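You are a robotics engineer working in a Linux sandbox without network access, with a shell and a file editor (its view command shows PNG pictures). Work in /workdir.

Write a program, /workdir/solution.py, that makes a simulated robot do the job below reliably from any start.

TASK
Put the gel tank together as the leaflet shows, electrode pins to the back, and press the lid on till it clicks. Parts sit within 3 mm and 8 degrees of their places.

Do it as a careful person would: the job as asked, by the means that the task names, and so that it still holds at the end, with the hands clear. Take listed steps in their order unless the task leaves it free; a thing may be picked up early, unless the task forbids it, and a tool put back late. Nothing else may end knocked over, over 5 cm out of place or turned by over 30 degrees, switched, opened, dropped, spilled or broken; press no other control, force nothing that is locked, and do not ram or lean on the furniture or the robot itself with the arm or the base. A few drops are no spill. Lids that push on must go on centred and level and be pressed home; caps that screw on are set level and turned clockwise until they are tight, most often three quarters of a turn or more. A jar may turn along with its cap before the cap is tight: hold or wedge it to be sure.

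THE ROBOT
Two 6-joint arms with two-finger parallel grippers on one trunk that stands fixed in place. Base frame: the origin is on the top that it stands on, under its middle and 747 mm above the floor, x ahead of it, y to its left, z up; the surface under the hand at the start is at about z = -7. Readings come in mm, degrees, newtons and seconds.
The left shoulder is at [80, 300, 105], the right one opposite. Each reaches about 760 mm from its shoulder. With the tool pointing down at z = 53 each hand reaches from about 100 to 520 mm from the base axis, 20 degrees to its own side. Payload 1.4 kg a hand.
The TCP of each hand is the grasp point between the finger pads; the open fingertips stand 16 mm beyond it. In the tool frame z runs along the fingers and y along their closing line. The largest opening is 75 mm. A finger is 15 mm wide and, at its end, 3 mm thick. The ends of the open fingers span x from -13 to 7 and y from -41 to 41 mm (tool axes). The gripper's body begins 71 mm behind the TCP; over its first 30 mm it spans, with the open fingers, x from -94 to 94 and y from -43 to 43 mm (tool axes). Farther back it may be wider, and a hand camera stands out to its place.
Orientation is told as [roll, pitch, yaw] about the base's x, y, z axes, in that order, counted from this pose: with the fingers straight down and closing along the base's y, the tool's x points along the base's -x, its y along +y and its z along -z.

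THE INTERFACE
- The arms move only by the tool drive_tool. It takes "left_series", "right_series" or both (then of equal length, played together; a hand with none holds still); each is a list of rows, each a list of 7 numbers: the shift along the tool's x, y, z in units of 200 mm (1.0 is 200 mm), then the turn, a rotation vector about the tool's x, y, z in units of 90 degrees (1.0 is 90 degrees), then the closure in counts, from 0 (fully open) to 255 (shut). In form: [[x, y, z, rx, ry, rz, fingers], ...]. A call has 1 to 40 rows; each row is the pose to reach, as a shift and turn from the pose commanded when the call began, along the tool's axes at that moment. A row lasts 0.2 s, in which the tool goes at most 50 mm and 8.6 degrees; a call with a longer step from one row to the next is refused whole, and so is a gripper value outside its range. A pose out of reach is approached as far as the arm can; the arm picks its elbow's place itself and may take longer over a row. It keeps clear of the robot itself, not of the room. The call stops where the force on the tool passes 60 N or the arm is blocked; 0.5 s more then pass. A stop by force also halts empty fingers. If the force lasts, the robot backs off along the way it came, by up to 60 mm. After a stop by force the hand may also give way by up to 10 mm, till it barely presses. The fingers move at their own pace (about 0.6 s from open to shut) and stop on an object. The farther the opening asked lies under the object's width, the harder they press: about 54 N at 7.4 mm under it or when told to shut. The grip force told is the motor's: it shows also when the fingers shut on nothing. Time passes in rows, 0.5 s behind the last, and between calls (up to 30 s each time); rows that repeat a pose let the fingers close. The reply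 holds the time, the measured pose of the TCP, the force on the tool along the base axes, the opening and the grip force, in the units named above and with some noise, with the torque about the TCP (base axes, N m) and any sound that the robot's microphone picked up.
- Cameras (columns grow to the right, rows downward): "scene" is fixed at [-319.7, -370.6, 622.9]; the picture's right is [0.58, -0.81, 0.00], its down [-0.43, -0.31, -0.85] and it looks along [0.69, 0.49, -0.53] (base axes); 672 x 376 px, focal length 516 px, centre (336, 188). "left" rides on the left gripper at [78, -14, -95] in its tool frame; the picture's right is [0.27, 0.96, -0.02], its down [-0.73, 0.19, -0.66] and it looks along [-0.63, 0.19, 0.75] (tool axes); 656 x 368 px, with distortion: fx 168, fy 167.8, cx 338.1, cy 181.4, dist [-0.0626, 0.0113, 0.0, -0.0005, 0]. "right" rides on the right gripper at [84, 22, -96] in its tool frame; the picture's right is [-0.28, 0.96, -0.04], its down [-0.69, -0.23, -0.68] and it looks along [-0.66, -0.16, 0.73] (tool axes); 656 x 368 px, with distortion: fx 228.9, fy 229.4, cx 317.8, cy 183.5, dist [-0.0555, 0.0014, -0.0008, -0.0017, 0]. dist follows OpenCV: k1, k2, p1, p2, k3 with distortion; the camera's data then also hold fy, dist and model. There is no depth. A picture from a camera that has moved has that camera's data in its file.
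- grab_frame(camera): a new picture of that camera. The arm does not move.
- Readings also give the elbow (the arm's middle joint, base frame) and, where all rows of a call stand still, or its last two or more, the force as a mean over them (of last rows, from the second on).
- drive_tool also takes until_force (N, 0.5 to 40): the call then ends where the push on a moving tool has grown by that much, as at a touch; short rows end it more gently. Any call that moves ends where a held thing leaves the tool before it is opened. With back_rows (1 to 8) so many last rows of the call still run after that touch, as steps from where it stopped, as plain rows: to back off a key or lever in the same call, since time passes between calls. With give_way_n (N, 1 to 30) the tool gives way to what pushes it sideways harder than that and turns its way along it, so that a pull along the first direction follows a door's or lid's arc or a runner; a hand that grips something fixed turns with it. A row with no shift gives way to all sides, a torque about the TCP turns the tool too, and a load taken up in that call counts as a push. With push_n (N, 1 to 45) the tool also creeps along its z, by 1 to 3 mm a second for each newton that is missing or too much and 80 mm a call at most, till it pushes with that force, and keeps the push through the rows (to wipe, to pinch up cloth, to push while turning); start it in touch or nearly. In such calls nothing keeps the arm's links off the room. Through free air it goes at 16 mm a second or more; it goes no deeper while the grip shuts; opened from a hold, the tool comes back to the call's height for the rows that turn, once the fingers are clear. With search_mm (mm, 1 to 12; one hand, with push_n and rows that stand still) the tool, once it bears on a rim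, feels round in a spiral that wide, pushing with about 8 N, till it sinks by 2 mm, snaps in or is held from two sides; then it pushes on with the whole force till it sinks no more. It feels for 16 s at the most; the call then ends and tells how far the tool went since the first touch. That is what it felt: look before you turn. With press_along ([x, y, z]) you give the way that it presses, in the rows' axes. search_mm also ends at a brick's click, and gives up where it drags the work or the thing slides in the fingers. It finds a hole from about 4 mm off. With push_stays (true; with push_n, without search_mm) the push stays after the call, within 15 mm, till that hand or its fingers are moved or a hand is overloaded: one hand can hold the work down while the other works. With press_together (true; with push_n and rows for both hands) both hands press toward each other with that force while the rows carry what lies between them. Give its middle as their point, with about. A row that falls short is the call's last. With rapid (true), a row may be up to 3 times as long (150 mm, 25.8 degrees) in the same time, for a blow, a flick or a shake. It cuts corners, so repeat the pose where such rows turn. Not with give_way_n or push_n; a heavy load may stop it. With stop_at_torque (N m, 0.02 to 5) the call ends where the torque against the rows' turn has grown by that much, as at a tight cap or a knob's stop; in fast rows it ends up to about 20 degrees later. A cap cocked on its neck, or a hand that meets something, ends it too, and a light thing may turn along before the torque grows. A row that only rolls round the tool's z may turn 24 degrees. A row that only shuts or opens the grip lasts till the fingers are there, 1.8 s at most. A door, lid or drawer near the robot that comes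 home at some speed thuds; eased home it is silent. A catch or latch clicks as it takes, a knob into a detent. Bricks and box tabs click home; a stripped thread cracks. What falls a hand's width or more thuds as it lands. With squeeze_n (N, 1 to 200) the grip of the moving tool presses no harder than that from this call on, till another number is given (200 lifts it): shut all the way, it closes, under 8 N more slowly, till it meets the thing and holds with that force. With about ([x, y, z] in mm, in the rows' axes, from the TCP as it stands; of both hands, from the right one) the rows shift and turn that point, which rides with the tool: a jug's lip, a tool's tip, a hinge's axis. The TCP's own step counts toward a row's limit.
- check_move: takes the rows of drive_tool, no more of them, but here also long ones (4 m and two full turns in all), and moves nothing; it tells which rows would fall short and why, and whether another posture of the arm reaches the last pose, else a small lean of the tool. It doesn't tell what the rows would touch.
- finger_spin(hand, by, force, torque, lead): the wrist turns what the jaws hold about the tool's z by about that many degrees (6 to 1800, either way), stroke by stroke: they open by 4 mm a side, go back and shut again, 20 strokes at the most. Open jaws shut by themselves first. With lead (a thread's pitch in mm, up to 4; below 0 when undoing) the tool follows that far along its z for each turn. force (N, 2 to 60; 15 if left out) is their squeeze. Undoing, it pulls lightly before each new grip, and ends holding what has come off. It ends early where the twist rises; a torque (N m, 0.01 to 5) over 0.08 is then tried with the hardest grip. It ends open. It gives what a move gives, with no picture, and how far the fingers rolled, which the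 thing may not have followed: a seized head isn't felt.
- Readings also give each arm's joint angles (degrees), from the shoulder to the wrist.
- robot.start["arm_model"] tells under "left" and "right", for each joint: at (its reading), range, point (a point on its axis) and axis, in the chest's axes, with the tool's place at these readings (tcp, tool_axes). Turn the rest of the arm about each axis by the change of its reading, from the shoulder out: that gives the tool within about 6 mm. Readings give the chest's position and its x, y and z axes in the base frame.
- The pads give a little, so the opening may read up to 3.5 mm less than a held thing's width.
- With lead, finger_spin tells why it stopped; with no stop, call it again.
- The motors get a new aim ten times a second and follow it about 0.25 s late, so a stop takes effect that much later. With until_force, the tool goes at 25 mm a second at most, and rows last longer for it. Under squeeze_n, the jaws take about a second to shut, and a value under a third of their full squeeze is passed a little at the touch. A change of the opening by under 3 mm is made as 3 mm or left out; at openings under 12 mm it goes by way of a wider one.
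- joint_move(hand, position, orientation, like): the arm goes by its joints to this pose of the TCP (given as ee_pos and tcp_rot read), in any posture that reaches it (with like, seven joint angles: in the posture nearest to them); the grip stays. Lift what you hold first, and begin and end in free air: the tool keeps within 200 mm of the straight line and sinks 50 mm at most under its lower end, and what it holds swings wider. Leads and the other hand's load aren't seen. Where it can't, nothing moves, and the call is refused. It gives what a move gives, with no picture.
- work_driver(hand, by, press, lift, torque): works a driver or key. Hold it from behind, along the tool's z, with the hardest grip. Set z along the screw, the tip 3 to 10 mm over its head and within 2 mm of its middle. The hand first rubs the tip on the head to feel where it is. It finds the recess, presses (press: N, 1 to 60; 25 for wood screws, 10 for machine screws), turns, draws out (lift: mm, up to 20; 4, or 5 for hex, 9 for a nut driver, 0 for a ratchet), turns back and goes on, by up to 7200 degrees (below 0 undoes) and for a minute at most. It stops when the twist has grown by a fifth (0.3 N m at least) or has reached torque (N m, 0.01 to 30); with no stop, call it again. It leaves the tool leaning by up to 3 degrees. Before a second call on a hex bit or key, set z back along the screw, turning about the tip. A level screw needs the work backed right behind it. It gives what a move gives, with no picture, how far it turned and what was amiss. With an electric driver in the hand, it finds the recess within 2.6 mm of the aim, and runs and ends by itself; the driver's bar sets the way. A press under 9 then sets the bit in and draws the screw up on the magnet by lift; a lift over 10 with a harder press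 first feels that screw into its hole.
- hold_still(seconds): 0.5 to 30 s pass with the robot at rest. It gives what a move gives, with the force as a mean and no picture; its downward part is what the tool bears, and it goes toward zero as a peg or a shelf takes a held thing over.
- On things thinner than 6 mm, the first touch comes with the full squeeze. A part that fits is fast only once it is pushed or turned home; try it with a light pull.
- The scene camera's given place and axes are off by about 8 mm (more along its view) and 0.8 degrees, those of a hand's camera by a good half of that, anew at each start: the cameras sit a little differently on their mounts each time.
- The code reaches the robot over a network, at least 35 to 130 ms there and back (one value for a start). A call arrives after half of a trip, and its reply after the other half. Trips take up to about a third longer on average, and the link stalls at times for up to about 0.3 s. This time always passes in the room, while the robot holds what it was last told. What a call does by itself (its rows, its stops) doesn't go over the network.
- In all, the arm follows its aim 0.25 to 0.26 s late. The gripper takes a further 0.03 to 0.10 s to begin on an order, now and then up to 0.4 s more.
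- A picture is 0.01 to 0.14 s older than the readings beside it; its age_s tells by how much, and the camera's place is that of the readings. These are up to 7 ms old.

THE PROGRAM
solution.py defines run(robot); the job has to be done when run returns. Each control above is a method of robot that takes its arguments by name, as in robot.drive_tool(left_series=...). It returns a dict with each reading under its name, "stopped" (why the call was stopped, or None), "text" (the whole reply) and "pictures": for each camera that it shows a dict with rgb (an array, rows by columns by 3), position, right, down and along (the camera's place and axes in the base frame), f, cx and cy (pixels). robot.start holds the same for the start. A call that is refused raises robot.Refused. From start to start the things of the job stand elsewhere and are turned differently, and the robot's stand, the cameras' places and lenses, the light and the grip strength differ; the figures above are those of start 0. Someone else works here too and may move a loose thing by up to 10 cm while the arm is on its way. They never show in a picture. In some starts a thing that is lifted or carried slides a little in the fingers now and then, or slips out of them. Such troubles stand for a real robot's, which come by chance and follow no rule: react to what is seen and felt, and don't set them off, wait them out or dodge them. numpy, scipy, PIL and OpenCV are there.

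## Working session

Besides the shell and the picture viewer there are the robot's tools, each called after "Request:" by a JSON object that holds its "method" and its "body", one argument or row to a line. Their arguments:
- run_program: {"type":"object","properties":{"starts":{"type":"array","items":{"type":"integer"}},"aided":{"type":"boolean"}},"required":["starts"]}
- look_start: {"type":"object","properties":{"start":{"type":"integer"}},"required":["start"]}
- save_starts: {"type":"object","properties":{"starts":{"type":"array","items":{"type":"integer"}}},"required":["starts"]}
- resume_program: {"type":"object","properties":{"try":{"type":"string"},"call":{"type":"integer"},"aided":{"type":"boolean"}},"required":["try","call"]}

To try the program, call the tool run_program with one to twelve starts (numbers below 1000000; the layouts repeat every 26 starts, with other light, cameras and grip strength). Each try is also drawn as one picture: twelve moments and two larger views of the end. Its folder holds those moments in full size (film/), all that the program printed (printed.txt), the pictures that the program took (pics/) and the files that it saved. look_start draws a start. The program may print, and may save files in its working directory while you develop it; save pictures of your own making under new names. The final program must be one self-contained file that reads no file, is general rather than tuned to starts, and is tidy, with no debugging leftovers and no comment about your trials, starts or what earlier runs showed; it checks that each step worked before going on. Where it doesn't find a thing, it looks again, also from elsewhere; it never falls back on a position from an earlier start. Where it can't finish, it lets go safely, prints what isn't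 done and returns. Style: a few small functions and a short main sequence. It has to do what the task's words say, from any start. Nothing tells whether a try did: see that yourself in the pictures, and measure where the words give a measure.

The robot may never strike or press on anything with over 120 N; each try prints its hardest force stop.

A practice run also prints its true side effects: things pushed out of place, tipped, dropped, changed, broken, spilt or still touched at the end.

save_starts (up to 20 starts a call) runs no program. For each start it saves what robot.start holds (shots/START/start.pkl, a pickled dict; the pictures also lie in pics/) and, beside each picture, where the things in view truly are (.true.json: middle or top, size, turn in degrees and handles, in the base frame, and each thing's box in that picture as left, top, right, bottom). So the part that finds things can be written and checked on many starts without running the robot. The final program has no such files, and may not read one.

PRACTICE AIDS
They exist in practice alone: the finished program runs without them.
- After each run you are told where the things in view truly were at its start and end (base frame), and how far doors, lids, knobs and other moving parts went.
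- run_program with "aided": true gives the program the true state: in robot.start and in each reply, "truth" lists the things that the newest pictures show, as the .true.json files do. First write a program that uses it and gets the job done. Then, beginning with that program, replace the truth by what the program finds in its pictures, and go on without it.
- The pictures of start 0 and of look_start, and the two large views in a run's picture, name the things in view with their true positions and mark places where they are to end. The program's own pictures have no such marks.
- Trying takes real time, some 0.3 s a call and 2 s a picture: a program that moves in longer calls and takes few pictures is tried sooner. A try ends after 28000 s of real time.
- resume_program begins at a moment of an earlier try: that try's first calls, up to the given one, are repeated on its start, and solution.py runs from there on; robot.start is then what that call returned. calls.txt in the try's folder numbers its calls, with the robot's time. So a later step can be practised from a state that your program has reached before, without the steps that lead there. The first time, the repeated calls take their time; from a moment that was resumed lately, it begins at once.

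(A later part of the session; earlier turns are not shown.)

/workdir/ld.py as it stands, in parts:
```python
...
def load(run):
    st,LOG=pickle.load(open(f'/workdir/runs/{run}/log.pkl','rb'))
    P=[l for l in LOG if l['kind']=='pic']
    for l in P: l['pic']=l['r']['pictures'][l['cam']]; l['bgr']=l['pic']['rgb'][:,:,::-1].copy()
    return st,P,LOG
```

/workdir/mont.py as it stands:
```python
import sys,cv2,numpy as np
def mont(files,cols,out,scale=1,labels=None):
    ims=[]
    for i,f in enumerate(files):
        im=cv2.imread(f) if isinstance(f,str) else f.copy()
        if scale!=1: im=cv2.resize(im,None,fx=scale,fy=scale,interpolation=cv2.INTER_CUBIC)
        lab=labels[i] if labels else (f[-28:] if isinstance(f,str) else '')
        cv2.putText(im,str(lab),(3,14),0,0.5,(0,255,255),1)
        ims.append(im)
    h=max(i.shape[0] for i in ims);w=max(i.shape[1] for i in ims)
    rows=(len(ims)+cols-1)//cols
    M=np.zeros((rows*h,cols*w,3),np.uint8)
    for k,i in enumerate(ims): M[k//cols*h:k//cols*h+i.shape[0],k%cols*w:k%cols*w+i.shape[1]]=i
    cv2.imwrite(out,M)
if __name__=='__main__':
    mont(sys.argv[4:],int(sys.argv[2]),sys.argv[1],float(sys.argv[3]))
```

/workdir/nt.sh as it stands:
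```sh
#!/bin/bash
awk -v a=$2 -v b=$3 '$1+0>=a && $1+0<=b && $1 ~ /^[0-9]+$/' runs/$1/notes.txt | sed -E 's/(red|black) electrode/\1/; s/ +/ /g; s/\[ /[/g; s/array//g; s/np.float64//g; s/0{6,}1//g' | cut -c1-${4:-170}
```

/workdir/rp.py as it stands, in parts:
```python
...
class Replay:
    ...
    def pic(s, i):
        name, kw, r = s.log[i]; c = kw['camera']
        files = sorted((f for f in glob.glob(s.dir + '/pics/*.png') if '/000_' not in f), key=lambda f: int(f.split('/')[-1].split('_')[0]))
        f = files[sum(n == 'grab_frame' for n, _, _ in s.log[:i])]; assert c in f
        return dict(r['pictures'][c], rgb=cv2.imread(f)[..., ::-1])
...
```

Request:
{"method": "run_program", "body": {
  "starts": [181,207,167,193,164,190,172,173,153,154,168,170],
  "aided": true
}}

```text
start 181: the program ran to its end; ended at 891 s after 522 calls; force stops 0; side effects: none; picture: runs/037_start181/film.png
truly, at the start (base frame, mm): black electrode middle [458.0, -162.0, 37.0], turned 95.0 degrees; red electrode middle [289.0, 155.0, 37.0], turned 87.0 degrees; gel casting tray middle [451.0, 302.0, 13.0], turned 116.0 degrees; casting gate middle [305.0, -112.0, 17.0], turned 78.0 degrees; casting gate middle [325.0, -164.0, 21.0], turned 92.0 degrees; yellow gel comb middle [335.0, 277.0, 22.0], turned 92.0 degrees; green gel comb middle [333.0, 308.0, 22.0], turned 92.0 degrees; orange gel comb middle [336.0, 245.0, 22.0], turned 92.0 degrees; gel tank lid middle [372.0, -264.0, 17.0], turned -178.0 degrees; teal lab t-shirt middle [425.0, 516.0, 37.0], its own corners (two of the hem, then the upper outer ends) [[437.0, 423.0, -3.0], [406.0, 526.0, -5.0], [557.0, 442.0, 5.0], [369.0, 445.0, -6.0]], the middle of its top edge [452.0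, 628.0, -2.0], 12% lying open; gel tank middle [374.0, 22.0, 33.0], turned -88.0 degrees; gel tank kit board middle [374.0, 22.0, 9.0], turned -88.0 degrees; gel tank leaflet middle [644.0, 34.0, 126.0], turned -88.0 degrees
truly, at the end (base frame, mm): black electrode middle [370.0, 109.0, 45.0], turned -88.0 degrees; red electrode middle [378.0, -65.0, 45.0], turned -87.0 degrees; gel casting tray middle [375.0, 21.0, 38.0], turned 93.0 degrees; casting gate middle [373.0, 71.0, 46.0], turned 93.0 degrees; casting gate middle [377.0, -28.0, 46.0], turned 93.0 degrees; yellow gel comb middle [374.0, 46.0, 46.0], turned 93.0 degrees; green gel comb middle [375.0, 21.0, 46.0], turned 92.0 degrees; orange gel comb middle [376.0, -3.0, 46.0], turned 92.0 degrees; gel tank lid middle [374.0, 22.0, 76.0], turned -88.0 degrees; teal lab t-shirt middle [425.0, 516.0, 37.0], its own corners (two of the hem, then the upper outer ends) [[437.0, 423.0, -3.0], [406.0, 526.0, -5.0], [557.0, 442.0, 5.0], [369.0, 445.0, -6.0]], the middle of its top edge [452.0, 628.0, -2.0], 12% lying open; gel tank middle [374.0, 22.0, 33.0], turned -88.0 degrees; gel tank kit board middle [374.0, 22.0, 9.0], turned -88.0 degrees
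The tank is together and the lid has clicked.
real 1116 cpu 95

start 207: the program ran to its end; ended at 885 s after 524 calls; force stops 0; side effects: none; picture: runs/037_start207/film.png
truly, at the start (base frame, mm): black electrode middle [458.0, -162.0, 37.0], turned 95.0 degrees; red electrode middle [289.0, 155.0, 37.0], turned 87.0 degrees; gel casting tray middle [451.0, 302.0, 13.0], turned 116.0 degrees; casting gate middle [305.0, -112.0, 17.0], turned 78.0 degrees; casting gate middle [325.0, -164.0, 21.0], turned 92.0 degrees; yellow gel comb middle [335.0, 277.0, 22.0], turned 92.0 degrees; green gel comb middle [333.0, 308.0, 22.0], turned 92.0 degrees; orange gel comb middle [336.0, 245.0, 22.0], turned 92.0 degrees; gel tank lid middle [372.0, -264.0, 17.0], turned -178.0 degrees; teal lab t-shirt middle [425.0, 516.0, 37.0], its own corners (two of the hem, then the upper outer ends) [[437.0, 423.0, -3.0], [406.0, 526.0, -5.0], [557.0, 442.0, 5.0], [369.0, 445.0, -6.0]], the middle of its top edge [452.0, 628.0, -2.0], 12% lying open; gel tank middle [374.0, 22.0, 33.0], turned -88.0 degrees; gel tank kit board middle [374.0, 22.0, 9.0], turned -88.0 degrees; gel tank leaflet middle [644.0, 34.0, 126.0], turned -88.0 degrees
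truly, at the end (base frame, mm): black electrode middle [370.0, 109.0, 45.0], turned -88.0 degrees; red electrode middle [378.0, -65.0, 45.0], turned -88.0 degrees; gel casting tray middle [374.0, 22.0, 38.0], turned 93.0 degrees; casting gate middle [372.0, 71.0, 46.0], turned 93.0 degrees; casting gate middle [376.0, -27.0, 46.0], turned 93.0 degrees; yellow gel comb middle [372.0, 46.0, 46.0], turned 93.0 degrees; green gel comb middle [374.0, 22.0, 46.0], turned 93.0 degrees; orange gel comb middle [375.0, -3.0, 46.0], turned 93.0 degrees; gel tank lid middle [374.0, 22.0, 76.0], turned -88.0 degrees; teal lab t-shirt middle [425.0, 516.0, 37.0], its own corners (two of the hem, then the upper outer ends) [[437.0, 423.0, -3.0], [406.0, 526.0, -5.0], [557.0, 442.0, 5.0], [369.0, 445.0, -6.0]], the middle of its top edge [452.0, 628.0, -2.0], 12% lying open; gel tank middle [374.0, 22.0, 33.0], turned -88.0 degrees; gel tank kit board middle [374.0, 22.0, 9.0], turned -88.0 degrees
The tank is together and the lid has clicked.
real 1142 cpu 98

start 167: the program ran to its end; ended at 773 s after 454 calls; force stops 0; side effects: none; picture: runs/037_start167/film.png
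truly, at the start (base frame, mm): black electrode middle [260.0, 132.0, 38.0], turned -90.0 degrees; red electrode middle [421.0, -190.0, 38.0], turned 91.0 degrees; gel casting tray middle [455.0, 283.0, 15.0], turned -156.0 degrees; casting gate middle [298.0, -156.0, 19.0], turned -90.0 degrees; casting gate middle [287.0, -208.0, 23.0], turned 91.0 degrees; yellow gel comb middle [310.0, 220.0, 23.0], turned -89.0 degrees; green gel comb middle [310.0, 250.0, 23.0], turned -89.0 degrees; orange gel comb middle [311.0, 189.0, 23.0], turned -89.0 degrees; gel tank lid middle [398.0, -381.0, 16.0], turned -27.0 degrees; teal lab t-shirt middle [408.0, 464.0, 39.0], its own corners (two of the hem, then the upper outer ends) [[417.0, 370.0, -1.0], [389.0, 474.0, -3.0], [538.0, 384.0, 8.0], [349.0, 394.0, -3.0]], the middle of its top edge [439.0, 574.0, 0.0], 12% lying open; gel tank middle [340.0, -29.0, 35.0], turned -89.0 degrees; gel tank kit board middle [340.0, -29.0, 11.0], turned -89.0 degrees; gel tank leaflet middle [605.0, -41.0, 128.0], turned -88.0 degrees
truly, at the end (base frame, mm): black electrode middle [340.0, 56.0, 46.0], turned -89.0 degrees; red electrode middle [342.0, -114.0, 46.0], turned -90.0 degrees; gel casting tray middle [341.0, -28.0, 39.0], turned 91.0 degrees; casting gate middle [341.0, 20.0, 47.0], turned -89.0 degrees; casting gate middle [342.0, -76.0, 47.0], turned 91.0 degrees; yellow gel comb middle [341.0, -4.0, 47.0], turned -89.0 degrees; green gel comb middle [341.0, -28.0, 47.0], turned -89.0 degrees; orange gel comb middle [341.0, -52.0, 47.0], turned -89.0 degrees; gel tank lid middle [341.0, -29.0, 76.0], turned -89.0 degrees; teal lab t-shirt middle [408.0, 464.0, 39.0], its own corners (two of the hem, then the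 upper outer ends) [[417.0, 370.0, -1.0], [389.0, 474.0, -3.0], [538.0, 384.0, 8.0], [349.0, 394.0, -3.0]], the middle of its top edge [439.0, 574.0, 0.0], 12% lying open; gel tank middle [341.0, -29.0, 35.0], turned -89.0 degrees; gel tank kit board middle [341.0, -29.0, 11.0], turned -89.0 degrees
The tank is together and the lid has clicked.
real 1041 cpu 98

start 193: the program ran to its end; ended at 762 s after 445 calls; force stops 0; side effects: none; picture: runs/037_start193/film.png
truly, at the start (base frame, mm): black electrode middle [260.0, 132.0, 38.0], turned -90.0 degrees; red electrode middle [421.0, -190.0, 38.0], turned 91.0 degrees; gel casting tray middle [455.0, 283.0, 15.0], turned -156.0 degrees; casting gate middle [298.0, -156.0, 19.0], turned -90.0 degrees; casting gate middle [287.0, -208.0, 23.0], turned 91.0 degrees; yellow gel comb middle [310.0, 220.0, 23.0], turned -89.0 degrees; green gel comb middle [310.0, 250.0, 23.0], turned -89.0 degrees; orange gel comb middle [311.0, 189.0, 23.0], turned -89.0 degrees; gel tank lid middle [398.0, -381.0, 16.0], turned -27.0 degrees; teal lab t-shirt middle [408.0, 464.0, 39.0], its own corners (two of the hem, then the upper outer ends) [[417.0, 370.0, -1.0], [389.0, 474.0, -3.0], [538.0, 384.0, 8.0], [349.0, 394.0, -3.0]], the middle of its top edge [439.0, 574.0, 0.0], 12% lying open; gel tank middle [340.0, -29.0, 35.0], turned -89.0 degrees; gel tank kit board middle [340.0, -29.0, 11.0], turned -89.0 degrees; gel tank leaflet middle [605.0, -41.0, 128.0], turned -88.0 degrees
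truly, at the end (base frame, mm): black electrode middle [340.0, 56.0, 46.0], turned -89.0 degrees; red electrode middle [342.0, -114.0, 46.0], turned -90.0 degrees; gel casting tray middle [340.0, -29.0, 39.0], turned 91.0 degrees; casting gate middle [340.0, 19.0, 47.0], turned -89.0 degrees; casting gate middle [341.0, -77.0, 47.0], turned 91.0 degrees; yellow gel comb middle [340.0, -5.0, 47.0], turned -89.0 degrees; green gel comb middle [340.0, -29.0, 47.0], turned -89.0 degrees; orange gel comb middle [340.0, -53.0, 47.0], turned -89.0 degrees; gel tank lid middle [341.0, -29.0, 76.0], turned -89.0 degrees; teal lab t-shirt middle [408.0, 464.0, 39.0], its own corners (two of the hem, then the upper outer ends) [[417.0, 370.0, -1.0], [389.0, 474.0, -3.0], [538.0, 384.0, 8.0], [349.0, 394.0, -3.0]], the middle of its top edge [439.0, 574.0, 0.0], 12% lying open; gel tank middle [341.0, -29.0, 35.0], turned -89.0 degrees; gel tank kit board middle [341.0, -29.0, 11.0], turned -89.0 degrees
The tank is together and the lid has clicked.
real 993 cpu 98

start 164: the program ran to its end; ended at 781 s after 459 calls; force stops 0; side effects: none; picture: runs/037_start164/film.png
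truly, at the start (base frame, mm): black electrode middle [416.0, -259.0, 43.0], turned 83.0 degrees; red electrode middle [292.0, 88.0, 43.0], turned 72.0 degrees; gel casting tray middle [538.0, 234.0, 20.0], turned -150.0 degrees; casting gate middle [279.0, -190.0, 23.0], turned 84.0 degrees; casting gate middle [279.0, -244.0, 27.0], turned 83.0 degrees; yellow gel comb middle [358.0, 192.0, 28.0], turned -97.0 degrees; green gel comb middle [354.0, 160.0, 28.0], turned -97.0 degrees; orange gel comb middle [361.0, 223.0, 28.0], turned 83.0 degrees; gel tank lid middle [327.0, -344.0, 23.0], turned 174.0 degrees; teal lab t-shirt middle [485.0, 413.0, 43.0], its own corners (two of the hem, then the upper outer ends) [[482.0, 319.0, 3.0], [467.0, 426.0, 1.0], [604.0, 318.0, 11.0], [418.0, 352.0, 1.0]], the middle of its top edge [529.0, 519.0, 4.0], 12% lying open; gel tank middle [357.0, -67.0, 40.0], turned -97.0 degrees; gel tank kit board middle [357.0, -67.0, 16.0], turned -97.0 degrees; gel tank leaflet middle [625.0, -102.0, 132.0], turned -98.0 degrees
truly, at the end (base frame, mm): black electrode middle [367.0, 20.0, 51.0], turned -97.0 degrees; red electrode middle [346.0, -154.0, 51.0], turned -97.0 degrees; gel casting tray middle [357.0, -67.0, 44.0], turned 84.0 degrees; casting gate middle [362.0, -17.0, 52.0], turned 84.0 degrees; casting gate middle [352.0, -116.0, 52.0], turned 84.0 degrees; yellow gel comb middle [359.0, -42.0, 53.0], turned -95.0 degrees; green gel comb middle [357.0, -67.0, 53.0], turned -95.0 degrees; orange gel comb middle [355.0, -92.0, 53.0], turned 85.0 degrees; gel tank lid middle [357.0, -67.0, 82.0], turned -97.0 degrees; teal lab t-shirt middle [485.0, 413.0, 43.0], its own corners (two of the hem, then the upper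 outer ends) [[482.0, 319.0, 3.0], [467.0, 426.0, 1.0], [604.0, 318.0, 11.0], [418.0, 352.0, 1.0]], the middle of its top edge [529.0, 519.0, 4.0], 12% lying open; gel tank middle [357.0, -67.0, 40.0], turned -97.0 degrees; gel tank kit board middle [357.0, -67.0, 16.0], turned -97.0 degrees
The tank is together and the lid has clicked.
real 1053 cpu 90

start 190: the program ran to its end; ended at 3021 s after 1823 calls; force stops 0; side effects: none; picture: runs/037_start190/film.png
truly, at the start (base frame, mm): black electrode middle [416.0, -259.0, 43.0], turned 83.0 degrees; red electrode middle [292.0, 88.0, 43.0], turned 72.0 degrees; gel casting tray middle [538.0, 234.0, 20.0], turned -150.0 degrees; casting gate middle [279.0, -244.0, 27.0], turned 83.0 degrees; yellow gel comb middle [358.0, 192.0, 28.0], turned -97.0 degrees; green gel comb middle [354.0, 160.0, 28.0], turned -97.0 degrees; orange gel comb middle [361.0, 223.0, 28.0], turned 83.0 degrees; gel tank lid middle [327.0, -344.0, 23.0], turned 174.0 degrees; teal lab t-shirt middle [485.0, 413.0, 43.0], its own corners (two of the hem, then the upper outer ends) [[482.0, 319.0, 3.0], [467.0, 426.0, 1.0], [604.0, 318.0, 11.0], [418.0, 352.0, 1.0]], the middle of its top edge [529.0, 519.0, 4.0], 12% lying open; gel tank middle [357.0, -67.0, 40.0], turned -97.0 degrees; gel tank kit board middle [357.0, -67.0, 16.0], turned -97.0 degrees; gel tank leaflet middle [625.0, -102.0, 132.0], turned -98.0 degrees
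truly, at the end (base frame, mm): black electrode middle [369.0, 16.0, 51.0], turned -95.0 degrees; red electrode middle [353.0, -159.0, 55.0], turned -95.0 degrees; gel casting tray middle [361.0, -72.0, 46.0], turned 85.0 degrees; casting gate middle [364.0, -22.0, 53.0], turned 85.0 degrees; casting gate middle [357.0, -121.0, 55.0], turned 86.0 degrees; yellow gel comb middle [363.0, -47.0, 54.0], turned -95.0 degrees; green gel comb middle [360.0, -72.0, 55.0], turned -95.0 degrees; orange gel comb middle [358.0, -96.0, 55.0], turned 85.0 degrees; gel tank lid middle [360.0, -72.0, 85.0], turned -95.0 degrees; teal lab t-shirt middle [485.0, 413.0, 43.0], its own corners (two of the hem, then the upper outer ends) [[482.0, 319.0, 3.0], [467.0, 426.0, 1.0], [604.0, 318.0, 11.0], [418.0, 352.0, 1.0]], the middle of its top edge [529.0, 519.0, 4.0], 12% lying open; gel tank middle [361.0, -72.0, 42.0], turned -95.0 degrees; gel tank kit board middle [358.0, -69.0, 16.0], turned -97.0 degrees
Stopped: the lid is not in its place. Not done: lid, pressing the lid on.
real 4364 cpu 213

start 172: the program ran to its end; ended at 891 s after 512 calls; force stops 0; side effects: none; picture: runs/037_start172/film.png
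truly, at the start (base frame, mm): black electrode middle [283.0, 118.0, 35.0], turned -91.0 degrees; red electrode middle [432.0, -189.0, 35.0], turned -83.0 degrees; gel casting tray middle [494.0, 282.0, 9.0], turned 179.0 degrees; casting gate middle [299.0, -190.0, 19.0], turned 89.0 degrees; casting gate middle [293.0, -241.0, 15.0], turned 87.0 degrees; yellow gel comb middle [335.0, 174.0, 20.0], turned 89.0 degrees; green gel comb middle [336.0, 235.0, 20.0], turned 89.0 degrees; orange gel comb middle [336.0, 205.0, 20.0], turned 89.0 degrees; gel tank lid middle [361.0, -312.0, 15.0], turned 176.0 degrees; teal lab t-shirt middle [441.0, 445.0, 36.0], its own corners (two of the hem, then the upper outer ends) [[447.0, 351.0, -4.0], [422.0, 456.0, -6.0], [568.0, 361.0, 4.0], [380.0, 377.0, -7.0]], the middle of its top edge [475.0, 554.0, -3.0], 12% lying open; gel tank middle [358.0, -45.0, 31.0], turned -91.0 degrees; gel tank kit board middle [358.0, -45.0, 8.0], turned -91.0 degrees; gel tank leaflet middle [621.0, -44.0, 125.0], turned -92.0 degrees
truly, at the end (base frame, mm): black electrode middle [360.0, 40.0, 42.0], turned -91.0 degrees; red electrode middle [356.0, -130.0, 42.0], turned -91.0 degrees; gel casting tray middle [358.0, -45.0, 36.0], turned 89.0 degrees; casting gate middle [357.0, -93.0, 43.0], turned 89.0 degrees; casting gate middle [359.0, 3.0, 43.0], turned 89.0 degrees; yellow gel comb middle [358.0, -21.0, 44.0], turned 89.0 degrees; green gel comb middle [358.0, -45.0, 44.0], turned 89.0 degrees; orange gel comb middle [358.0, -69.0, 44.0], turned 89.0 degrees; gel tank lid middle [358.0, -45.0, 72.0], turned -91.0 degrees; teal lab t-shirt middle [441.0, 445.0, 36.0], its own corners (two of the hem, then the upper outer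 ends) [[447.0, 351.0, -4.0], [422.0, 456.0, -6.0], [568.0, 361.0, 4.0], [380.0, 377.0, -7.0]], the middle of its top edge [475.0, 554.0, -3.0], 12% lying open; gel tank middle [358.0, -45.0, 31.0], turned -91.0 degrees; gel tank kit board middle [358.0, -45.0, 8.0], turned -91.0 degrees
The tank is together and the lid has clicked.
real 1156 cpu 86

start 173: the program ran to its end; ended at 862 s after 495 calls; force stops 0; side effects: none; picture: runs/037_start173/film.png
truly, at the start (base frame, mm): black electrode middle [446.0, -165.0, 40.0], turned 91.0 degrees; red electrode middle [275.0, 184.0, 40.0], turned 106.0 degrees; gel casting tray middle [464.0, 283.0, 17.0], turned -30.0 degrees; casting gate middle [309.0, -149.0, 24.0], turned 91.0 degrees; casting gate middle [296.0, -209.0, 20.0], turned 86.0 degrees; yellow gel comb middle [334.0, 221.0, 25.0], turned 91.0 degrees; green gel comb middle [333.0, 283.0, 25.0], turned 91.0 degrees; orange gel comb middle [334.0, 252.0, 25.0], turned 91.0 degrees; gel tank lid middle [365.0, -297.0, 20.0], turned -4.0 degrees; teal lab t-shirt middle [432.0, 491.0, 41.0], its own corners (two of the hem, then the upper outer ends) [[441.0, 398.0, 0.0], [413.0, 502.0, -2.0], [562.0, 412.0, 9.0], [373.0, 422.0, -2.0]], the middle of its top edge [463.0, 602.0, 1.0], 12% lying open; gel tank middle [364.0, -1.0, 36.0], turned -89.0 degrees; gel tank kit board middle [364.0, -1.0, 13.0], turned -89.0 degrees; gel tank leaflet middle [629.0, -59.0, 130.0], turned -89.0 degrees
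truly, at the end (base frame, mm): black electrode middle [364.0, 86.0, 48.0], turned -89.0 degrees; red electrode middle [366.0, -88.0, 48.0], turned -90.0 degrees; gel casting tray middle [364.0, -1.0, 41.0], turned -89.0 degrees; casting gate middle [365.0, -50.0, 49.0], turned 90.0 degrees; casting gate middle [364.0, 48.0, 49.0], turned 91.0 degrees; yellow gel comb middle [364.0, 23.0, 49.0], turned 91.0 degrees; green gel comb middle [364.0, -1.0, 49.0], turned 91.0 degrees; orange gel comb middle [364.0, -25.0, 49.0], turned 91.0 degrees; gel tank lid middle [365.0, -1.0, 78.0], turned -89.0 degrees; teal lab t-shirt middle [432.0, 491.0, 41.0], its own corners (two of the hem, then the upper outer ends) [[441.0, 398.0, 0.0], [413.0, 502.0, -2.0], [562.0, 412.0, 9.0], [373.0, 422.0, -2.0]], the middle of its top edge [463.0, 602.0, 1.0], 12% lying open; gel tank middle [365.0, -1.0, 36.0], turned -89.0 degrees; gel tank kit board middle [364.0, -1.0, 13.0], turned -89.0 degrees
The tank is together and the lid has clicked.
real 1095 cpu 88

start 153: the program ran to its end; ended at 898 s after 535 calls; force stops 0; side effects: none; picture: runs/037_start153/film.png
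truly, at the start (base frame, mm): black electrode middle [445.0, -163.0, 46.0], turned 94.0 degrees; gel casting tray middle [479.0, 346.0, 21.0], turned 2.0 degrees; casting gate middle [312.0, -136.0, 29.0], turned 93.0 degrees; casting gate middle [314.0, -172.0, 29.0], turned 93.0 degrees; yellow gel comb middle [319.0, 259.0, 29.0], turned 93.0 degrees; green gel comb middle [315.0, 324.0, 29.0], turned 93.0 degrees; orange gel comb middle [317.0, 291.0, 29.0], turned 93.0 degrees; gel tank lid middle [387.0, -262.0, 24.0], turned -177.0 degrees; teal lab t-shirt middle [406.0, 519.0, 43.0], its own corners (two of the hem, then the upper outer ends) [[419.0, 426.0, 3.0], [387.0, 529.0, 1.0], [539.0, 447.0, 12.0], [350.0, 447.0, 1.0]], the middle of its top edge [431.0, 631.0, 4.0], 12% lying open; gel tank middle [362.0, 24.0, 42.0], turned -87.0 degrees; gel tank kit board middle [362.0, 24.0, 17.0], turned -87.0 degrees; gel tank leaflet middle [636.0, 24.0, 132.0], turned -87.0 degrees
truly, at the end (base frame, mm): black electrode middle [357.0, 116.0, 54.0], turned -87.0 degrees; red electrode middle [368.0, -67.0, 54.0], turned -87.0 degrees; gel casting tray middle [362.0, 24.0, 47.0], turned -87.0 degrees; casting gate middle [360.0, 76.0, 55.0], turned 93.0 degrees; casting gate middle [365.0, -28.0, 55.0], turned 92.0 degrees; yellow gel comb middle [361.0, 50.0, 55.0], turned 93.0 degrees; green gel comb middle [363.0, 24.0, 55.0], turned 93.0 degrees; orange gel comb middle [363.0, -2.0, 55.0], turned 93.0 degrees; gel tank lid middle [363.0, 24.0, 86.0], turned -87.0 degrees; teal lab t-shirt middle [406.0, 519.0, 43.0], its own corners (two of the hem, then the upper outer ends) [[419.0, 426.0, 3.0], [387.0, 529.0, 1.0], [539.0, 447.0, 12.0],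 [350.0, 447.0, 1.0]], the middle of its top edge [431.0, 631.0, 4.0], 12% lying open; gel tank middle [363.0, 24.0, 42.0], turned -87.0 degrees; gel tank kit board middle [362.0, 24.0, 17.0], turned -87.0 degrees
The tank is together and the lid has clicked.
real 1151 cpu 93

start 154: the program ran to its end; ended at 805 s after 477 calls; force stops 0; side effects: none; picture: runs/037_start154/film.png
truly, at the start (base frame, mm): black electrode middle [277.0, 155.0, 44.0], turned 91.0 degrees; red electrode middle [448.0, -183.0, 44.0], turned 91.0 degrees; gel casting tray middle [508.0, 272.0, 20.0], turned 161.0 degrees; casting gate middle [307.0, -168.0, 28.0], turned 91.0 degrees; casting gate middle [307.0, -203.0, 28.0], turned 91.0 degrees; yellow gel comb middle [329.0, 215.0, 29.0], turned -89.0 degrees; green gel comb middle [328.0, 280.0, 29.0], turned 91.0 degrees; orange gel comb middle [329.0, 247.0, 29.0], turned 91.0 degrees; gel tank lid middle [375.0, -295.0, 24.0], turned 177.0 degrees; teal lab t-shirt middle [427.0, 478.0, 43.0], its own corners (two of the hem, then the upper outer ends) [[436.0, 385.0, 3.0], [408.0, 489.0, 1.0], [557.0, 400.0, 12.0], [368.0, 409.0, 1.0]], the middle of its top edge [457.0, 589.0, 4.0], 12% lying open; gel tank middle [362.0, -14.0, 41.0], turned -89.0 degrees; gel tank kit board middle [362.0, -14.0, 16.0], turned -89.0 degrees; gel tank leaflet middle [627.0, -26.0, 132.0], turned -89.0 degrees
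truly, at the end (base frame, mm): black electrode middle [361.0, 75.0, 52.0], turned -89.0 degrees; red electrode middle [365.0, -104.0, 52.0], turned -89.0 degrees; gel casting tray middle [363.0, -14.0, 45.0], turned 91.0 degrees; casting gate middle [363.0, -65.0, 53.0], turned 91.0 degrees; casting gate middle [362.0, 36.0, 53.0], turned 91.0 degrees; yellow gel comb middle [362.0, 11.0, 54.0], turned -90.0 degrees; green gel comb middle [363.0, -15.0, 54.0], turned 91.0 degrees; orange gel comb middle [363.0, -39.0, 54.0], turned 91.0 degrees; gel tank lid middle [363.0, -15.0, 84.0], turned -89.0 degrees; teal lab t-shirt middle [427.0, 478.0, 43.0], its own corners (two of the hem, then the upper outer ends) [[436.0, 385.0, 3.0], [408.0, 489.0, 1.0], [557.0, 400.0, 12.0], [368.0, 409.0, 1.0]], the middle of its top edge [457.0, 589.0, 4.0], 12% lying open; gel tank middle [363.0, -15.0, 41.0], turned -89.0 degrees; gel tank kit board middle [362.0, -15.0, 16.0], turned -89.0 degrees
The tank is together and the lid has clicked.
real 1035 cpu 82

start 168: the program ran to its end; ended at 834 s after 493 calls; force stops 0; side effects: none; picture: runs/037_start168/film.png
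truly, at the start (base frame, mm): black electrode middle [426.0, -297.0, 43.0], turned 86.0 degrees; red electrode middle [283.0, 62.0, 43.0], turned 86.0 degrees; gel casting tray middle [504.0, 193.0, 18.0], turned -147.0 degrees; casting gate middle [284.0, -269.0, 26.0], turned 86.0 degrees; casting gate middle [281.0, -305.0, 26.0], turned 86.0 degrees; yellow gel comb middle [342.0, 119.0, 27.0], turned 86.0 degrees; green gel comb middle [344.0, 151.0, 27.0], turned 86.0 degrees; orange gel comb middle [347.0, 184.0, 27.0], turned 86.0 degrees; gel tank lid middle [321.0, -463.0, 20.0], turned 4.0 degrees; teal lab t-shirt middle [463.0, 367.0, 41.0], its own corners (two of the hem, then the upper outer ends) [[464.0, 273.0, 1.0], [445.0, 379.0, -1.0], [585.0, 278.0, 9.0], [398.0, 303.0, -2.0]], the middle of its top edge [503.0, 475.0, 1.0], 12% lying open; gel tank middle [355.0, -118.0, 39.0], turned -94.0 degrees; gel tank kit board middle [355.0, -118.0, 14.0], turned -94.0 degrees; gel tank leaflet middle [624.0, -138.0, 130.0], turned -94.0 degrees
truly, at the end (base frame, mm): black electrode middle [362.0, -27.0, 51.0], turned -94.0 degrees; red electrode middle [349.0, -209.0, 51.0], turned -94.0 degrees; gel casting tray middle [356.0, -118.0, 44.0], turned 86.0 degrees; casting gate middle [352.0, -170.0, 52.0], turned 86.0 degrees; casting gate middle [359.0, -67.0, 52.0], turned 86.0 degrees; yellow gel comb middle [357.0, -92.0, 52.0], turned 87.0 degrees; green gel comb middle [356.0, -118.0, 52.0], turned 87.0 degrees; orange gel comb middle [354.0, -144.0, 52.0], turned 86.0 degrees; gel tank lid middle [355.0, -118.0, 83.0], turned -94.0 degrees; teal lab t-shirt middle [463.0, 367.0, 41.0], its own corners (two of the hem, then the upper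 outer ends) [[464.0, 273.0, 1.0], [445.0, 379.0, -1.0], [585.0, 278.0, 9.0], [398.0, 303.0, -2.0]], the middle of its top edge [503.0, 475.0, 1.0], 12% lying open; gel tank middle [355.0, -118.0, 39.0], turned -94.0 degrees; gel tank kit board middle [355.0, -118.0, 14.0], turned -94.0 degrees
The tank is together and the lid has clicked.
real 1073 cpu 83

start 170: the program ran to its end; ended at 989 s after 556 calls; force stops 0; side effects: none; picture: runs/037_start170/film.png
truly, at the start (base frame, mm): black electrode middle [272.0, 82.0, 44.0], turned 78.0 degrees; red electrode middle [415.0, -299.0, 44.0], turned 86.0 degrees; gel casting tray middle [418.0, 159.0, 19.0], turned 92.0 degrees; casting gate middle [272.0, -272.0, 27.0], turned 86.0 degrees; casting gate middle [270.0, -307.0, 27.0], turned 86.0 degrees; yellow gel comb middle [329.0, 115.0, 27.0], turned 86.0 degrees; green gel comb middle [331.0, 148.0, 27.0], turned 86.0 degrees; orange gel comb middle [334.0, 180.0, 27.0], turned 86.0 degrees; gel tank lid middle [364.0, -454.0, 22.0], turned 30.0 degrees; teal lab t-shirt middle [449.0, 365.0, 42.0], its own corners (two of the hem, then the upper outer ends) [[450.0, 271.0, 1.0], [431.0, 377.0, 0.0], [572.0, 276.0, 10.0], [385.0, 301.0, -1.0]], the middle of its top edge [488.0, 473.0, 2.0], 12% lying open; gel tank middle [343.0, -121.0, 40.0], turned -94.0 degrees; gel tank kit board middle [343.0, -121.0, 15.0], turned -94.0 degrees; gel tank leaflet middle [614.0, -133.0, 131.0], turned -92.0 degrees
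truly, at the end (base frame, mm): black electrode middle [350.0, -29.0, 52.0], turned -94.0 degrees; red electrode middle [337.0, -211.0, 52.0], turned -94.0 degrees; gel casting tray middle [343.0, -121.0, 45.0], turned 86.0 degrees; casting gate middle [340.0, -172.0, 53.0], turned 86.0 degrees; casting gate middle [347.0, -70.0, 53.0], turned 86.0 degrees; yellow gel comb middle [345.0, -95.0, 53.0], turned 86.0 degrees; green gel comb middle [343.0, -121.0, 53.0], turned 86.0 degrees; orange gel comb middle [341.0, -147.0, 53.0], turned 86.0 degrees; gel tank lid middle [343.0, -120.0, 84.0], turned -94.0 degrees; teal lab t-shirt middle [449.0, 365.0, 40.0], its own corners (two of the hem, then the upper outer ends) [[450.0, 271.0, 1.0], [431.0, 377.0, 0.0], [572.0, 277.0, 9.0], [385.0, 301.0, -1.0]], the middle of its top edge [488.0, 473.0, 2.0], 12% lying open; gel tank middle [343.0, -120.0, 40.0], turned -94.0 degrees; gel tank kit board middle [343.0, -121.0, 15.0], turned -94.0 degrees
Trying again: the right arm was stopped: stopped in row 5 (right hand): the held thing left the tool; the commanded pose is now the measured one.
Trying again: the right arm was stopped: stopped in row 4 (right hand): the held thing left the tool; the commanded pose is now the measured one.
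The tank is together and the lid has clicked.
real 1430 cpu 199
```

```bash
cd /workdir; n=$(grep -m1 "plan.* lid" runs/037_start190/notes.txt | cut -d' ' -f1) && ./nt.sh 037_start190 $n 2000 150 | grep -v "sighting" | sed 's/ lid sc//' | awk 'NR<=42 || /TROUBLE|refound|inspect|placed/' | head -60
```

```text
852 inspect 0.63 [0.7 0.6 1.2 0.2 0.7 1.0]
852 placed comb sc 0.81 at [0.2 -0.3 1.1 0.2 0.3 0.7] op 74.9 F [-1.8 -0.5 -1.5]
852 plan [('right', 55, 10, ([0.0, 0.0]))] 0 at [290.7 2.3 0.5 -1.6 0.1 -89.1] op 74.9 F [-1.8 -0.5 -1.5]
854 sight 0.82 at [291.4 2.8 0.2 -0.9 -0.2 -89.4] op 74.9 F [-1.3 0.4 0.6]
858 sight 0.81 at [291.6 2.9 0.0 -0.6 -0.2 -89.4] op 70.9 F [0.4 -0.1 0.2]
860 pregrip [0.5 -1.9 -0.6 0.0 0.0 -0.1]
861 sight 0.78 at [291.7 3.0 -0.2 -0.5 -0.2 -89.4] op 70.9 F [-2.1 0.7 -0.5]
863 sight 0.77 at [291.9 1.8 -0.3 -0.4 -0.1 -89.5] op 52.9 F [-1.7 0.0 0.2] hand [-0.2 -0.1 0.2 0.2 -0.1 -0.1]
866 sight 0.78 at [291.3 -0.5 95.2 -0.9 -0.6 -89.5] op 52.9 F [-1.3 0.1 -2.9] hand [-0.2 -0.0 0.3 0.2 -0.1 -0.1]
868 sight 0.77 at [1.6 -0.1 96.3 -0.4 -0.7 -0.1] op 52.9 F [3.1 1.7 -0.3] hand [-0.1 -0.0 0.3 0.2 -0.3 -0.1]
870 sight 0.77 at [1.9 -0.2 89.1 -0.4 -0.8 -0.1] op 52.9 F [1.6 0.9 -0.4] hand [-0.1 -0.0 0.4 0.2 -0.5 -0.1]
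872 sight 0.76 at [-0.6 -0.4 87.7 -0.1 -0.2 -0.1] op 52.9 F [0.5 1.7 -0.5] hand [-0.0 -0.0 0.4 0.2 -0.7 -0.1]
874 sight 0.76 at [0.7 -0.2 87.8 -0.1 -0.2 0.1] op 52.9 F [-0.1 -0.1 -1.6] hand [0.0 -0.0 0.4 0.2 -0.8 -0.1]
876 sight 0.76 at [-0.3 -0.1 89.3 -0.1 -0.0 -0.1] op 52.9 F [-2.6 -2.3 -3.3] hand [0.1 -0.0 0.5 0.2 -0.9 -0.1]
877 down 19 creep 0.76 at [-0.0 -0.3 19.4 0.1 -0.1 -0.0] op 52.9 F [-0.1 -0.2 0.0] hand [0.1 -0.0 0.5 0.2 -0.9 -0.1]
878 down 11 creep 0.76 at [2.5 -0.4 18.3 0.6 -0.4 -0.0] op 52.9 F [0.6 1.2 2.4] hand [0.1 -0.0 0.5 0.2 -0.9 -0.1]
879 down 11 steady 0.76 at [3.4 -0.8 18.0 0.6 -0.5 0.2] op 52.9 F [0.2 1.1 2.8] hand [0.1 -0.0 0.5 0.2 -0.9 -0.1]
879 stuck 18 (0, 0)
881 sight 0.78 at [-0.7 0.7 86.1 0.0 -0.1 0.0] op 52.9 F [0.4 0.8 -0.4] hand [0.1 -0.0 0.5 0.2 -1.0 -0.1]
883 sight 0.77 at [0.3 -0.0 85.4 -0.1 0.1 -0.1] op 52.9 F [-0.5 -0.4 -1.2] hand [0.1 -0.0 0.5 0.2 -1.1 -0.1]
884 down 15 creep 0.77 at [2.2 -0.1 18.7 0.2 -0.3 -0.1] op 52.9 F [1.5 0.8 2.1] hand [0.1 -0.0 0.5 0.2 -1.1 -0.1]
885 down 7 creep 0.77 at [3.3 0.0 18.2 1.0 -0.3 -0.0] op 52.9 F [0.3 0.7 4.2] hand [0.1 -0.0 0.5 0.2 -1.1 -0.1]
886 down 7 steady 0.77 at [3.8 -0.0 17.7 1.2 -0.4 0.1] op 52.9 F [0.2 -0.2 4.1] hand [0.1 -0.0 0.5 0.2 -1.1 -0.1]
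886 stuck 18 (0, 0)
888 sight 0.78 at [-0.3 1.3 85.3 0.1 -0.1 0.4] op 52.9 F [-0.9 -0.3 -1.2] hand [0.1 -0.0 0.5 0.2 -1.2 -0.1]
889 down 15 creep 0.78 at [-0.2 0.5 14.3 0.0 0.1 0.2] op 52.9 F [-0.2 -0.3 -1.0] hand [0.1 -0.0 0.5 0.2 -1.2 -0.1]
890 down 7 creep 0.78 at [-0.7 0.8 6.8 0.1 0.2 0.0] op 52.9 F [-1.3 -0.5 -1.3] hand [0.1 -0.0 0.5 0.2 -1.2 -0.1]
891 down -1 creep 0.78 at [-0.3 2.0 4.2 0.5 0.1 0.1] op 52.9 F [-0.1 0.5 2.4] hand [0.1 -0.0 0.5 0.2 -1.2 -0.1]
892 down -3 creep 0.78 at [-0.4 1.8 4.2 0.9 0.3 0.2] op 52.9 F [0.9 0.7 3.7] hand [0.1 -0.0 0.5 0.2 -1.2 -0.1]
899 sight 0.82 at [-0.9 5.0 64.2 -0.0 -1.0 0.3] op 74.9 F [0.5 0.3 0.1]
905 inspect 0.66 [0.7 -3.1 1.9 0.6 -0.2 -0.0]
905 placed 0.82 at [-0.3 1.9 3.7 0.5 -1.2 0.3] op 74.9 F [0.0 0.8 0.5]
905 plan [('right', 55, 10, ([0.0, 0.0]))] 0.82 at [-0.3 1.9 66.2 0.5 -1.2 0.3] op 74.9 F [0.0 0.8 0.5]
907 sight 0.83 at [-1.2 2.8 65.5 0.1 -1.4 0.5] op 74.9 F [-0.4 -0.7 -0.2]
911 sight 0.83 at [-1.2 2.9 65.3 -0.1 -1.3 0.5] op 70.9 F [-0.8 -0.3 -0.3]
913 pregrip [0.4 -0.1 0.6 -0.1 -0.2 -0.0]
914 sight 0.73 at [-1.1 3.6 65.5 -0.1 -1.3 0.2] op 70.9 F [1.0 0.9 0.6]
916 sight 0.77 at [-0.8 4.6 65.5 -0.1 -1.2 0.2] op 52.9 F [-1.3 -1.1 0.5] hand [-0.3 -0.2 0.3 1.2 -0.2 -0.2]
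919 sight 0.79 at [-0.8 4.7 100.3 0.0 -1.4 0.3] op 52.9 F [-2.8 -2.2 -4.1] hand [-0.3 -0.1 0.3 1.2 -0.3 -0.2]
921 sight 0.77 at [0.1 0.6 95.7 -0.4 -0.9 0.0] op 52.9 F [2.6 2.2 -0.4] hand [-0.4 0.0 0.4 1.3 -0.5 -0.2]
923 sight 0.76 at [0.9 -0.6 90.0 -0.3 -0.6 -0.0] op 52.9 F [1.3 2.5 0.5] hand [-0.3 0.0 0.4 1.3 -0.6 -0.2]
925 sight 0.78 at [1.3 0.4 88.0 -0.1 -0.2 -0.4] op 52.9 F [0.1 0.4 -0.5] hand [-0.3 0.0 0.4 1.3 -0.7 -0.1]
990 inspect 0.72 [0.6 -0.1 1.4 0.6 -0.0 -0.0]
990 placed 0.82 at [-0.2 3.6 2.8 1.0 -1.3 1.0] op 74.9 F [5.2 3.6 2.9]
1043 inspect 0.71 [1.0 -1.0 0.7 0.8 0.1 -0.1]
1043 placed 0.79 at [0.3 3.4 2.3 1.0 -1.0 0.8] op 74.9 F [1.8 1.8 0.9]
1094 inspect 0.71 [0.5 -0.4 1.0 1.1 -0.3 -0.0]
1094 placed 0.79 at [-0.2 3.8 2.6 1.2 -1.4 0.7] op 74.9 F [0.5 1.5 0.2]
1167 inspect 0.73 [0.7 -1.5 0.5 1.4 0.0 0.1]
1167 placed 0.82 at [-0.1 4.1 2.3 1.3 -1.1 0.7] op 74.9 F [-2.9 -0.7 -1.1]
1248 inspect 0.72 [0.2 -1.0 1.0 1.1 -0.2 0.2]
1248 placed 0.81 at [-0.5 4.3 2.9 1.3 -1.4 1.1] op 74.9 F [0.3 0.7 0.7]
1325 inspect 0.70 [1.1 -0.8 1.4 1.3 -0.1 -0.5]
1325 placed 0.81 at [0.5 3.3 2.9 1.5 -1.2 0.6] op 74.9 F [-1.4 -1.5 -1.5]
1400 inspect 0.68 [0.3 -0.9 1.4 1.1 -0.4 -0.3]
1400 placed 0.81 at [-0.3 3.3 3.1 1.2 -1.6 0.8] op 74.9 F [-0.1 -0.5 -0.6]
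1485 inspect 0.70 [0.3 0.2 0.8 1.4 -0.2 0.1]
1485 placed 0.81 at [-0.4 4.7 2.4 1.6 -1.4 1.4] op 74.9 F [0.5 -1.2 0.0]
1558 inspect 0.65 [0.9 -0.4 1.3 0.8 -0.3 0.1]
1558 placed 0.8 at [0.6 4.3 2.9 1.2 -1.5 1.3] op 74.9 F [0.0 1.0 -0.3]
```

```bash
cd /workdir && cat > t40.py <<'E'
"""when did the tank move relative to the board (aided dev runs)"""
import sys,pickle,numpy as np
for run in sys.argv[1:]:
    start,log=pickle.load(open(run+'/log.pkl','rb'))[:2]; last=None; out=[]
    for i,(n,k,r) in enumerate(log):
        t=r.get('truth')
        if not t or n!='grab_frame': continue
        t=t['things'] if isinstance(t,dict) else t
        x=[a for a in t if a['name']=='gel tank']
        if not x: continue
        v=np.array([*x[0]['centre'],x[0]['yaw'],x[0]['tilt']])
        if last is None or abs((v-last)*[1,1,1,1,2]).max()>1.5: out.append(f'{i+1}:{v.astype(int).tolist()}'); last=v
    print(run[5:],' '.join(out[:12]))
E
python3 t40.py runs/037_* runs/032_* runs/027_* | cut -c1-330
```

```text
037_start153 4:[362, 24, 42, -87, 0]
037_start154 4:[362, -14, 41, -89, 0]
037_start164 4:[357, -67, 40, -97, 0]
037_start167 4:[340, -29, 35, -89, 0]
037_start168 4:[355, -118, 39, -94, 0]
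037_start170 4:[343, -121, 40, -94, 0]
037_start172 4:[358, -45, 31, -91, 0]
037_start173 4:[364, -1, 36, -89, 0]
037_start181 4:[374, 22, 33, -88, 0]
037_start190 4:[357, -67, 40, -97, 0] 178:[358, -67, 41, -96, 1] 182:[358, -67, 41, -95, 2] 189:[360, -67, 43, -95, 2] 200:[361, -68, 42, -95, 1] 214:[359, -68, 42, -95, 1] 639:[359, -70, 42, -95, 1] 1585:[360, -72, 42, -95, 1]
037_start193 4:[340, -29, 35, -89, 0]
037_start207 4:[374, 22, 33, -88, 0]
032_start1 4:[358, -5, 36, -89, 0]
032_start110 4:[348, -40, 36, -92, 0]
032_start114 4:[365, -22, 34, -83, 0]
032_start115 4:[340, -29, 35, -89, 0]
032_start19 4:[353, -74, 38, -84, 0]
032_start8 4:[357, -67, 40, -97, 0]
027_start1 4:[358, -5, 36, -89, 0]
027_start110 4:[348, -40, 36, -92, 0]
027_start114 4:[365, -22, 34, -83, 0]
027_start19 4:[353, -74, 38, -84, 0]
027_start39 4:[344, -39, 39, -89, 0]
027_start57 4:[333, -137, 41, -90, 0]
```

```bash
cd /workdir && ./nt.sh 037_start190 160 216 150 | sed 's/ gate sc//'; python3 - <<'E'
from rp import *
R=Replay('037_start190'); ims=[];lab=[]
for i in range(168,204):
    n,k,r=R.log[i]
    if n=='grab_frame':
        ims.append(R.pic(i)['rgb'][...,::-1].copy()); lab.append(i+1)
        t=r['truth']; t=t['things'] if isinstance(t,dict) else t
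        print(i+1,[(x['name'][-5:],x['centre'],x['yaw'],x['tilt']) for x in t if x['name']=='gel tank' or 'gate' in x['name']][::2])
mont(ims[:9],3,'v/o.png',0.72,lab)
E
```

```text
160 sight black sc 0.69 at [-93.8 -0.1 20.6 0.5 0.4 0.2] op 52.6 F [-0.4 0.5 -0.6] hand [-0.5 -0.5 -0.2 0.5 -1.4 1.0]
162 sight black sc 0.67 at [-93.7 -0.1 18.2 0.4 0.3 -0.1] op 52.6 F [2.2 2.1 0.1] hand [-0.5 -0.5 -0.1 0.5 -1.5 1.0]
163 down 3 creep black sc 0.67 at [-1.8 2.2 7.4 0.5 0.6 -0.3] op 52.6 F [1.3 2.3 1.9] hand [-0.5 -0.5 -0.1 0.5 -1.5 1.0]
164 down -3 creep black sc 0.67 at [-1.9 2.4 6.8 0.6 0.7 -0.3] op 52.6 F [4.5 4.7 5.3] hand [-0.5 -0.5 -0.1 0.5 -1.5 1.0]
165 down -3 steady black sc 0.67 at [-1.6 1.6 6.1 0.8 0.7 -0.4] op 52.6 F [-1.8 -1.4 2.0] hand [-0.5 -0.5 -0.1 0.5 -1.5 1.0]
165 stuck 6 (0, -2)
167 sight black sc 0.68 at [-93.5 -0.2 16.7 0.1 0.4 -0.4] op 52.6 F [-2.3 -2.6 -3.1] hand [-0.5 -0.5 -0.1 0.5 -1.6 1.1]
169 sight black sc 0.68 at [-93.9 -0.1 19.7 0.3 0.5 0.2] op 52.6 F [-0.6 0.1 -1.1] hand [-0.6 -0.5 -0.1 0.5 -1.7 1.1]
171 sight black sc 0.65 at [-93.9 0.4 23.1 0.2 0.8 0.2] op 52.6 F [1.8 1.0 -0.5] hand [-0.6 -0.5 -0.1 0.6 -1.8 1.1]
173 sight black sc 0.71 at [-94.0 0.6 20.0 0.3 0.8 0.1] op 52.6 F [-1.2 0.3 -1.8] hand [-0.6 -0.6 -0.1 0.6 -1.8 1.1]
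174 down 3 creep black sc 0.71 at [-3.6 1.2 8.0 0.5 0.9 0.1] op 52.6 F [0.0 2.2 3.4] hand [-0.6 -0.6 -0.1 0.6 -1.8 1.1]
175 down -3 creep black sc 0.71 at [-3.6 1.4 6.8 0.6 1.0 -0.1] op 52.6 F [2.7 4.5 4.8] hand [-0.6 -0.6 -0.1 0.6 -1.8 1.1]
176 down -3 steady black sc 0.71 at [-3.2 1.4 6.2 0.7 1.0 -0.6] op 52.6 F [-1.3 0.9 2.8] hand [-0.6 -0.6 -0.1 0.6 -1.8 1.1]
176 stuck 6 (1.5, 0)
178 sight black sc 0.69 at [-93.2 0.2 15.7 -0.3 0.2 -0.9] op 52.6 F [0.3 1.1 -0.7] hand [-0.6 -0.6 -0.1 0.6 -1.9 1.2]
180 sight black sc 0.7 at [-93.2 -0.0 15.8 -0.4 0.1 -0.8] op 52.6 F [0.9 2.6 0.4] hand [-0.5 -0.6 -0.1 0.6 -2.0 1.2]
182 sight black sc 0.69 at [-93.0 0.3 20.5 0.4 -0.4 0.7] op 52.6 F [-1.9 -1.1 -2.5] hand [-0.6 -0.6 -0.1 0.6 -2.1 1.2]
184 sight black sc 0.68 at [-92.8 0.3 21.6 0.4 0.0 0.3] op 52.6 F [-2.0 0.0 -1.5] hand [-0.6 -0.6 -0.1 0.6 -2.1 1.2]
185 down 3 creep black sc 0.68 at [0.7 1.6 6.7 0.3 0.1 -0.0] op 52.6 F [-6.2 -5.7 -2.8] hand [-0.6 -0.6 -0.1 0.6 -2.1 1.2]
186 down -3 creep black sc 0.68 at [0.2 1.5 6.5 0.4 0.2 -0.0] op 52.6 F [3.6 4.4 4.0] hand [-0.6 -0.6 -0.1 0.6 -2.1 1.2]
187 down -3 steady black sc 0.68 at [0.0 1.6 5.5 0.4 0.6 -0.2] op 52.6 F [-1.7 -1.7 0.7] hand [-0.6 -0.6 -0.1 0.6 -2.1 1.2]
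187 stuck 5 (-1.5, 0)
189 sight black sc 0.72 at [-92.3 0.4 15.9 -0.6 0.2 -0.3] op 52.6 F [1.9 3.2 0.8] hand [-0.5 -0.6 -0.1 0.7 -2.2 1.2]
191 sight black sc 0.7 at [-92.1 0.1 16.3 -0.8 -0.1 -0.1] op 52.6 F [-1.1 -1.6 -2.5] hand [-0.5 -0.6 -0.1 0.7 -2.3 1.3]
193 sight black sc 0.67 at [-92.1 -0.1 16.6 -0.9 -0.1 -0.1] op 52.6 F [-1.0 -0.3 -2.2] hand [-0.6 -0.6 -0.1 0.7 -2.4 1.3]
195 sight black sc 0.68 at [-92.2 -0.3 16.6 -0.9 0.0 -0.0] op 52.6 F [3.3 4.2 -0.4] hand [-0.5 -0.6 -0.1 0.7 -2.5 1.3]
196 down 2 creep black sc 0.68 at [0.2 -3.9 7.6 -0.5 0.3 0.1] op 52.6 F [0.8 1.5 -1.2] hand [-0.5 -0.6 -0.1 0.7 -2.5 1.3]
197 down -3 creep black sc 0.68 at [0.1 -3.5 7.0 -0.5 0.5 0.2] op 52.6 F [2.2 4.1 3.2] hand [-0.5 -0.6 -0.1 0.7 -2.5 1.3]
198 down -3 steady black sc 0.68 at [0.1 -2.8 6.7 -0.2 0.5 0.2] op 52.6 F [-2.1 -0.6 -0.4] hand [-0.5 -0.6 -0.1 0.7 -2.5 1.3]
198 stuck 7 (0, 4)
200 sight black sc 0.66 at [-92.3 0.3 26.7 1.4 -0.2 0.1] op 52.6 F [-0.4 -0.3 0.2] hand [-0.4 -0.6 -0.0 0.7 -2.1 1.3]
202 sight black sc 0.65 at [-92.4 -0.4 23.4 0.9 0.4 -0.1] op 52.6 F [1.9 0.9 -0.7] hand [-0.4 -0.6 -0.0 0.7 -2.2 1.3]
204 sight black sc 0.67 at [-92.4 -0.8 22.0 0.6 0.2 -0.0] op 52.6 F [1.4 0.7 0.5] hand [-0.4 -0.6 -0.1 0.7 -2.3 1.3]
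206 sight black sc 0.7 at [-92.4 -0.6 18.8 0.5 -0.1 -0.2] op 52.6 F [3.4 2.4 -0.2] hand [-0.5 -0.6 -0.1 0.7 -2.4 1.3]
207 down 4 creep black sc 0.7 at [-1.0 2.6 6.9 0.6 0.4 -0.0] op 52.6 F [2.6 2.6 1.3] hand [-0.5 -0.6 -0.1 0.7 -2.4 1.3]
208 down -3 creep black sc 0.7 at [-1.4 3.1 6.0 0.9 0.7 -0.0] op 52.6 F [3.4 3.1 5.2] hand [-0.5 -0.6 -0.1 0.7 -2.4 1.3]
209 down -3 steady black sc 0.7 at [-1.2 2.7 5.0 0.7 1.0 -0.4] op 52.6 F [2.3 1.6 2.3] hand [-0.5 -0.6 -0.1 0.7 -2.4 1.3]
214 sight black sc 0.65 at [-92.3 -0.6 8.2 0.2 0.2 0.5] op 74.5 F [1.0 0.9 0.6]
169 [(' gate', [279.0, -244.0, 27.0], 83.0, 0)]
171 [(' gate', [279.0, -244.0, 27.0], 83.0, 0)]
173 [(' gate', [279.0, -244.0, 27.0], 83.0, 0)]
178 [(' gate', [279.0, -244.0, 27.0], 83.0, 0)]
180 [(' gate', [279.0, -244.0, 27.0], 83.0, 0)]
182 [(' gate', [279.0, -244.0, 27.0], 83.0, 0)]
184 [(' gate', [279.0, -244.0, 27.0], 83.0, 0)]
189 [(' gate', [279.0, -244.0, 27.0], 83.0, 0)]
191 [(' gate', [279.0, -244.0, 27.0], 83.0, 0)]
193 [(' gate', [279.0, -244.0, 27.0], 83.0, 0)]
195 [(' gate', [279.0, -244.0, 27.0], 83.0, 0)]
200 [(' gate', [279.0, -244.0, 27.0], 83.0, 0)]
202 [(' gate', [279.0, -244.0, 27.0], 83.0, 0)]
204 [(' gate', [279.0, -244.0, 27.0], 83.0, 0)]
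```

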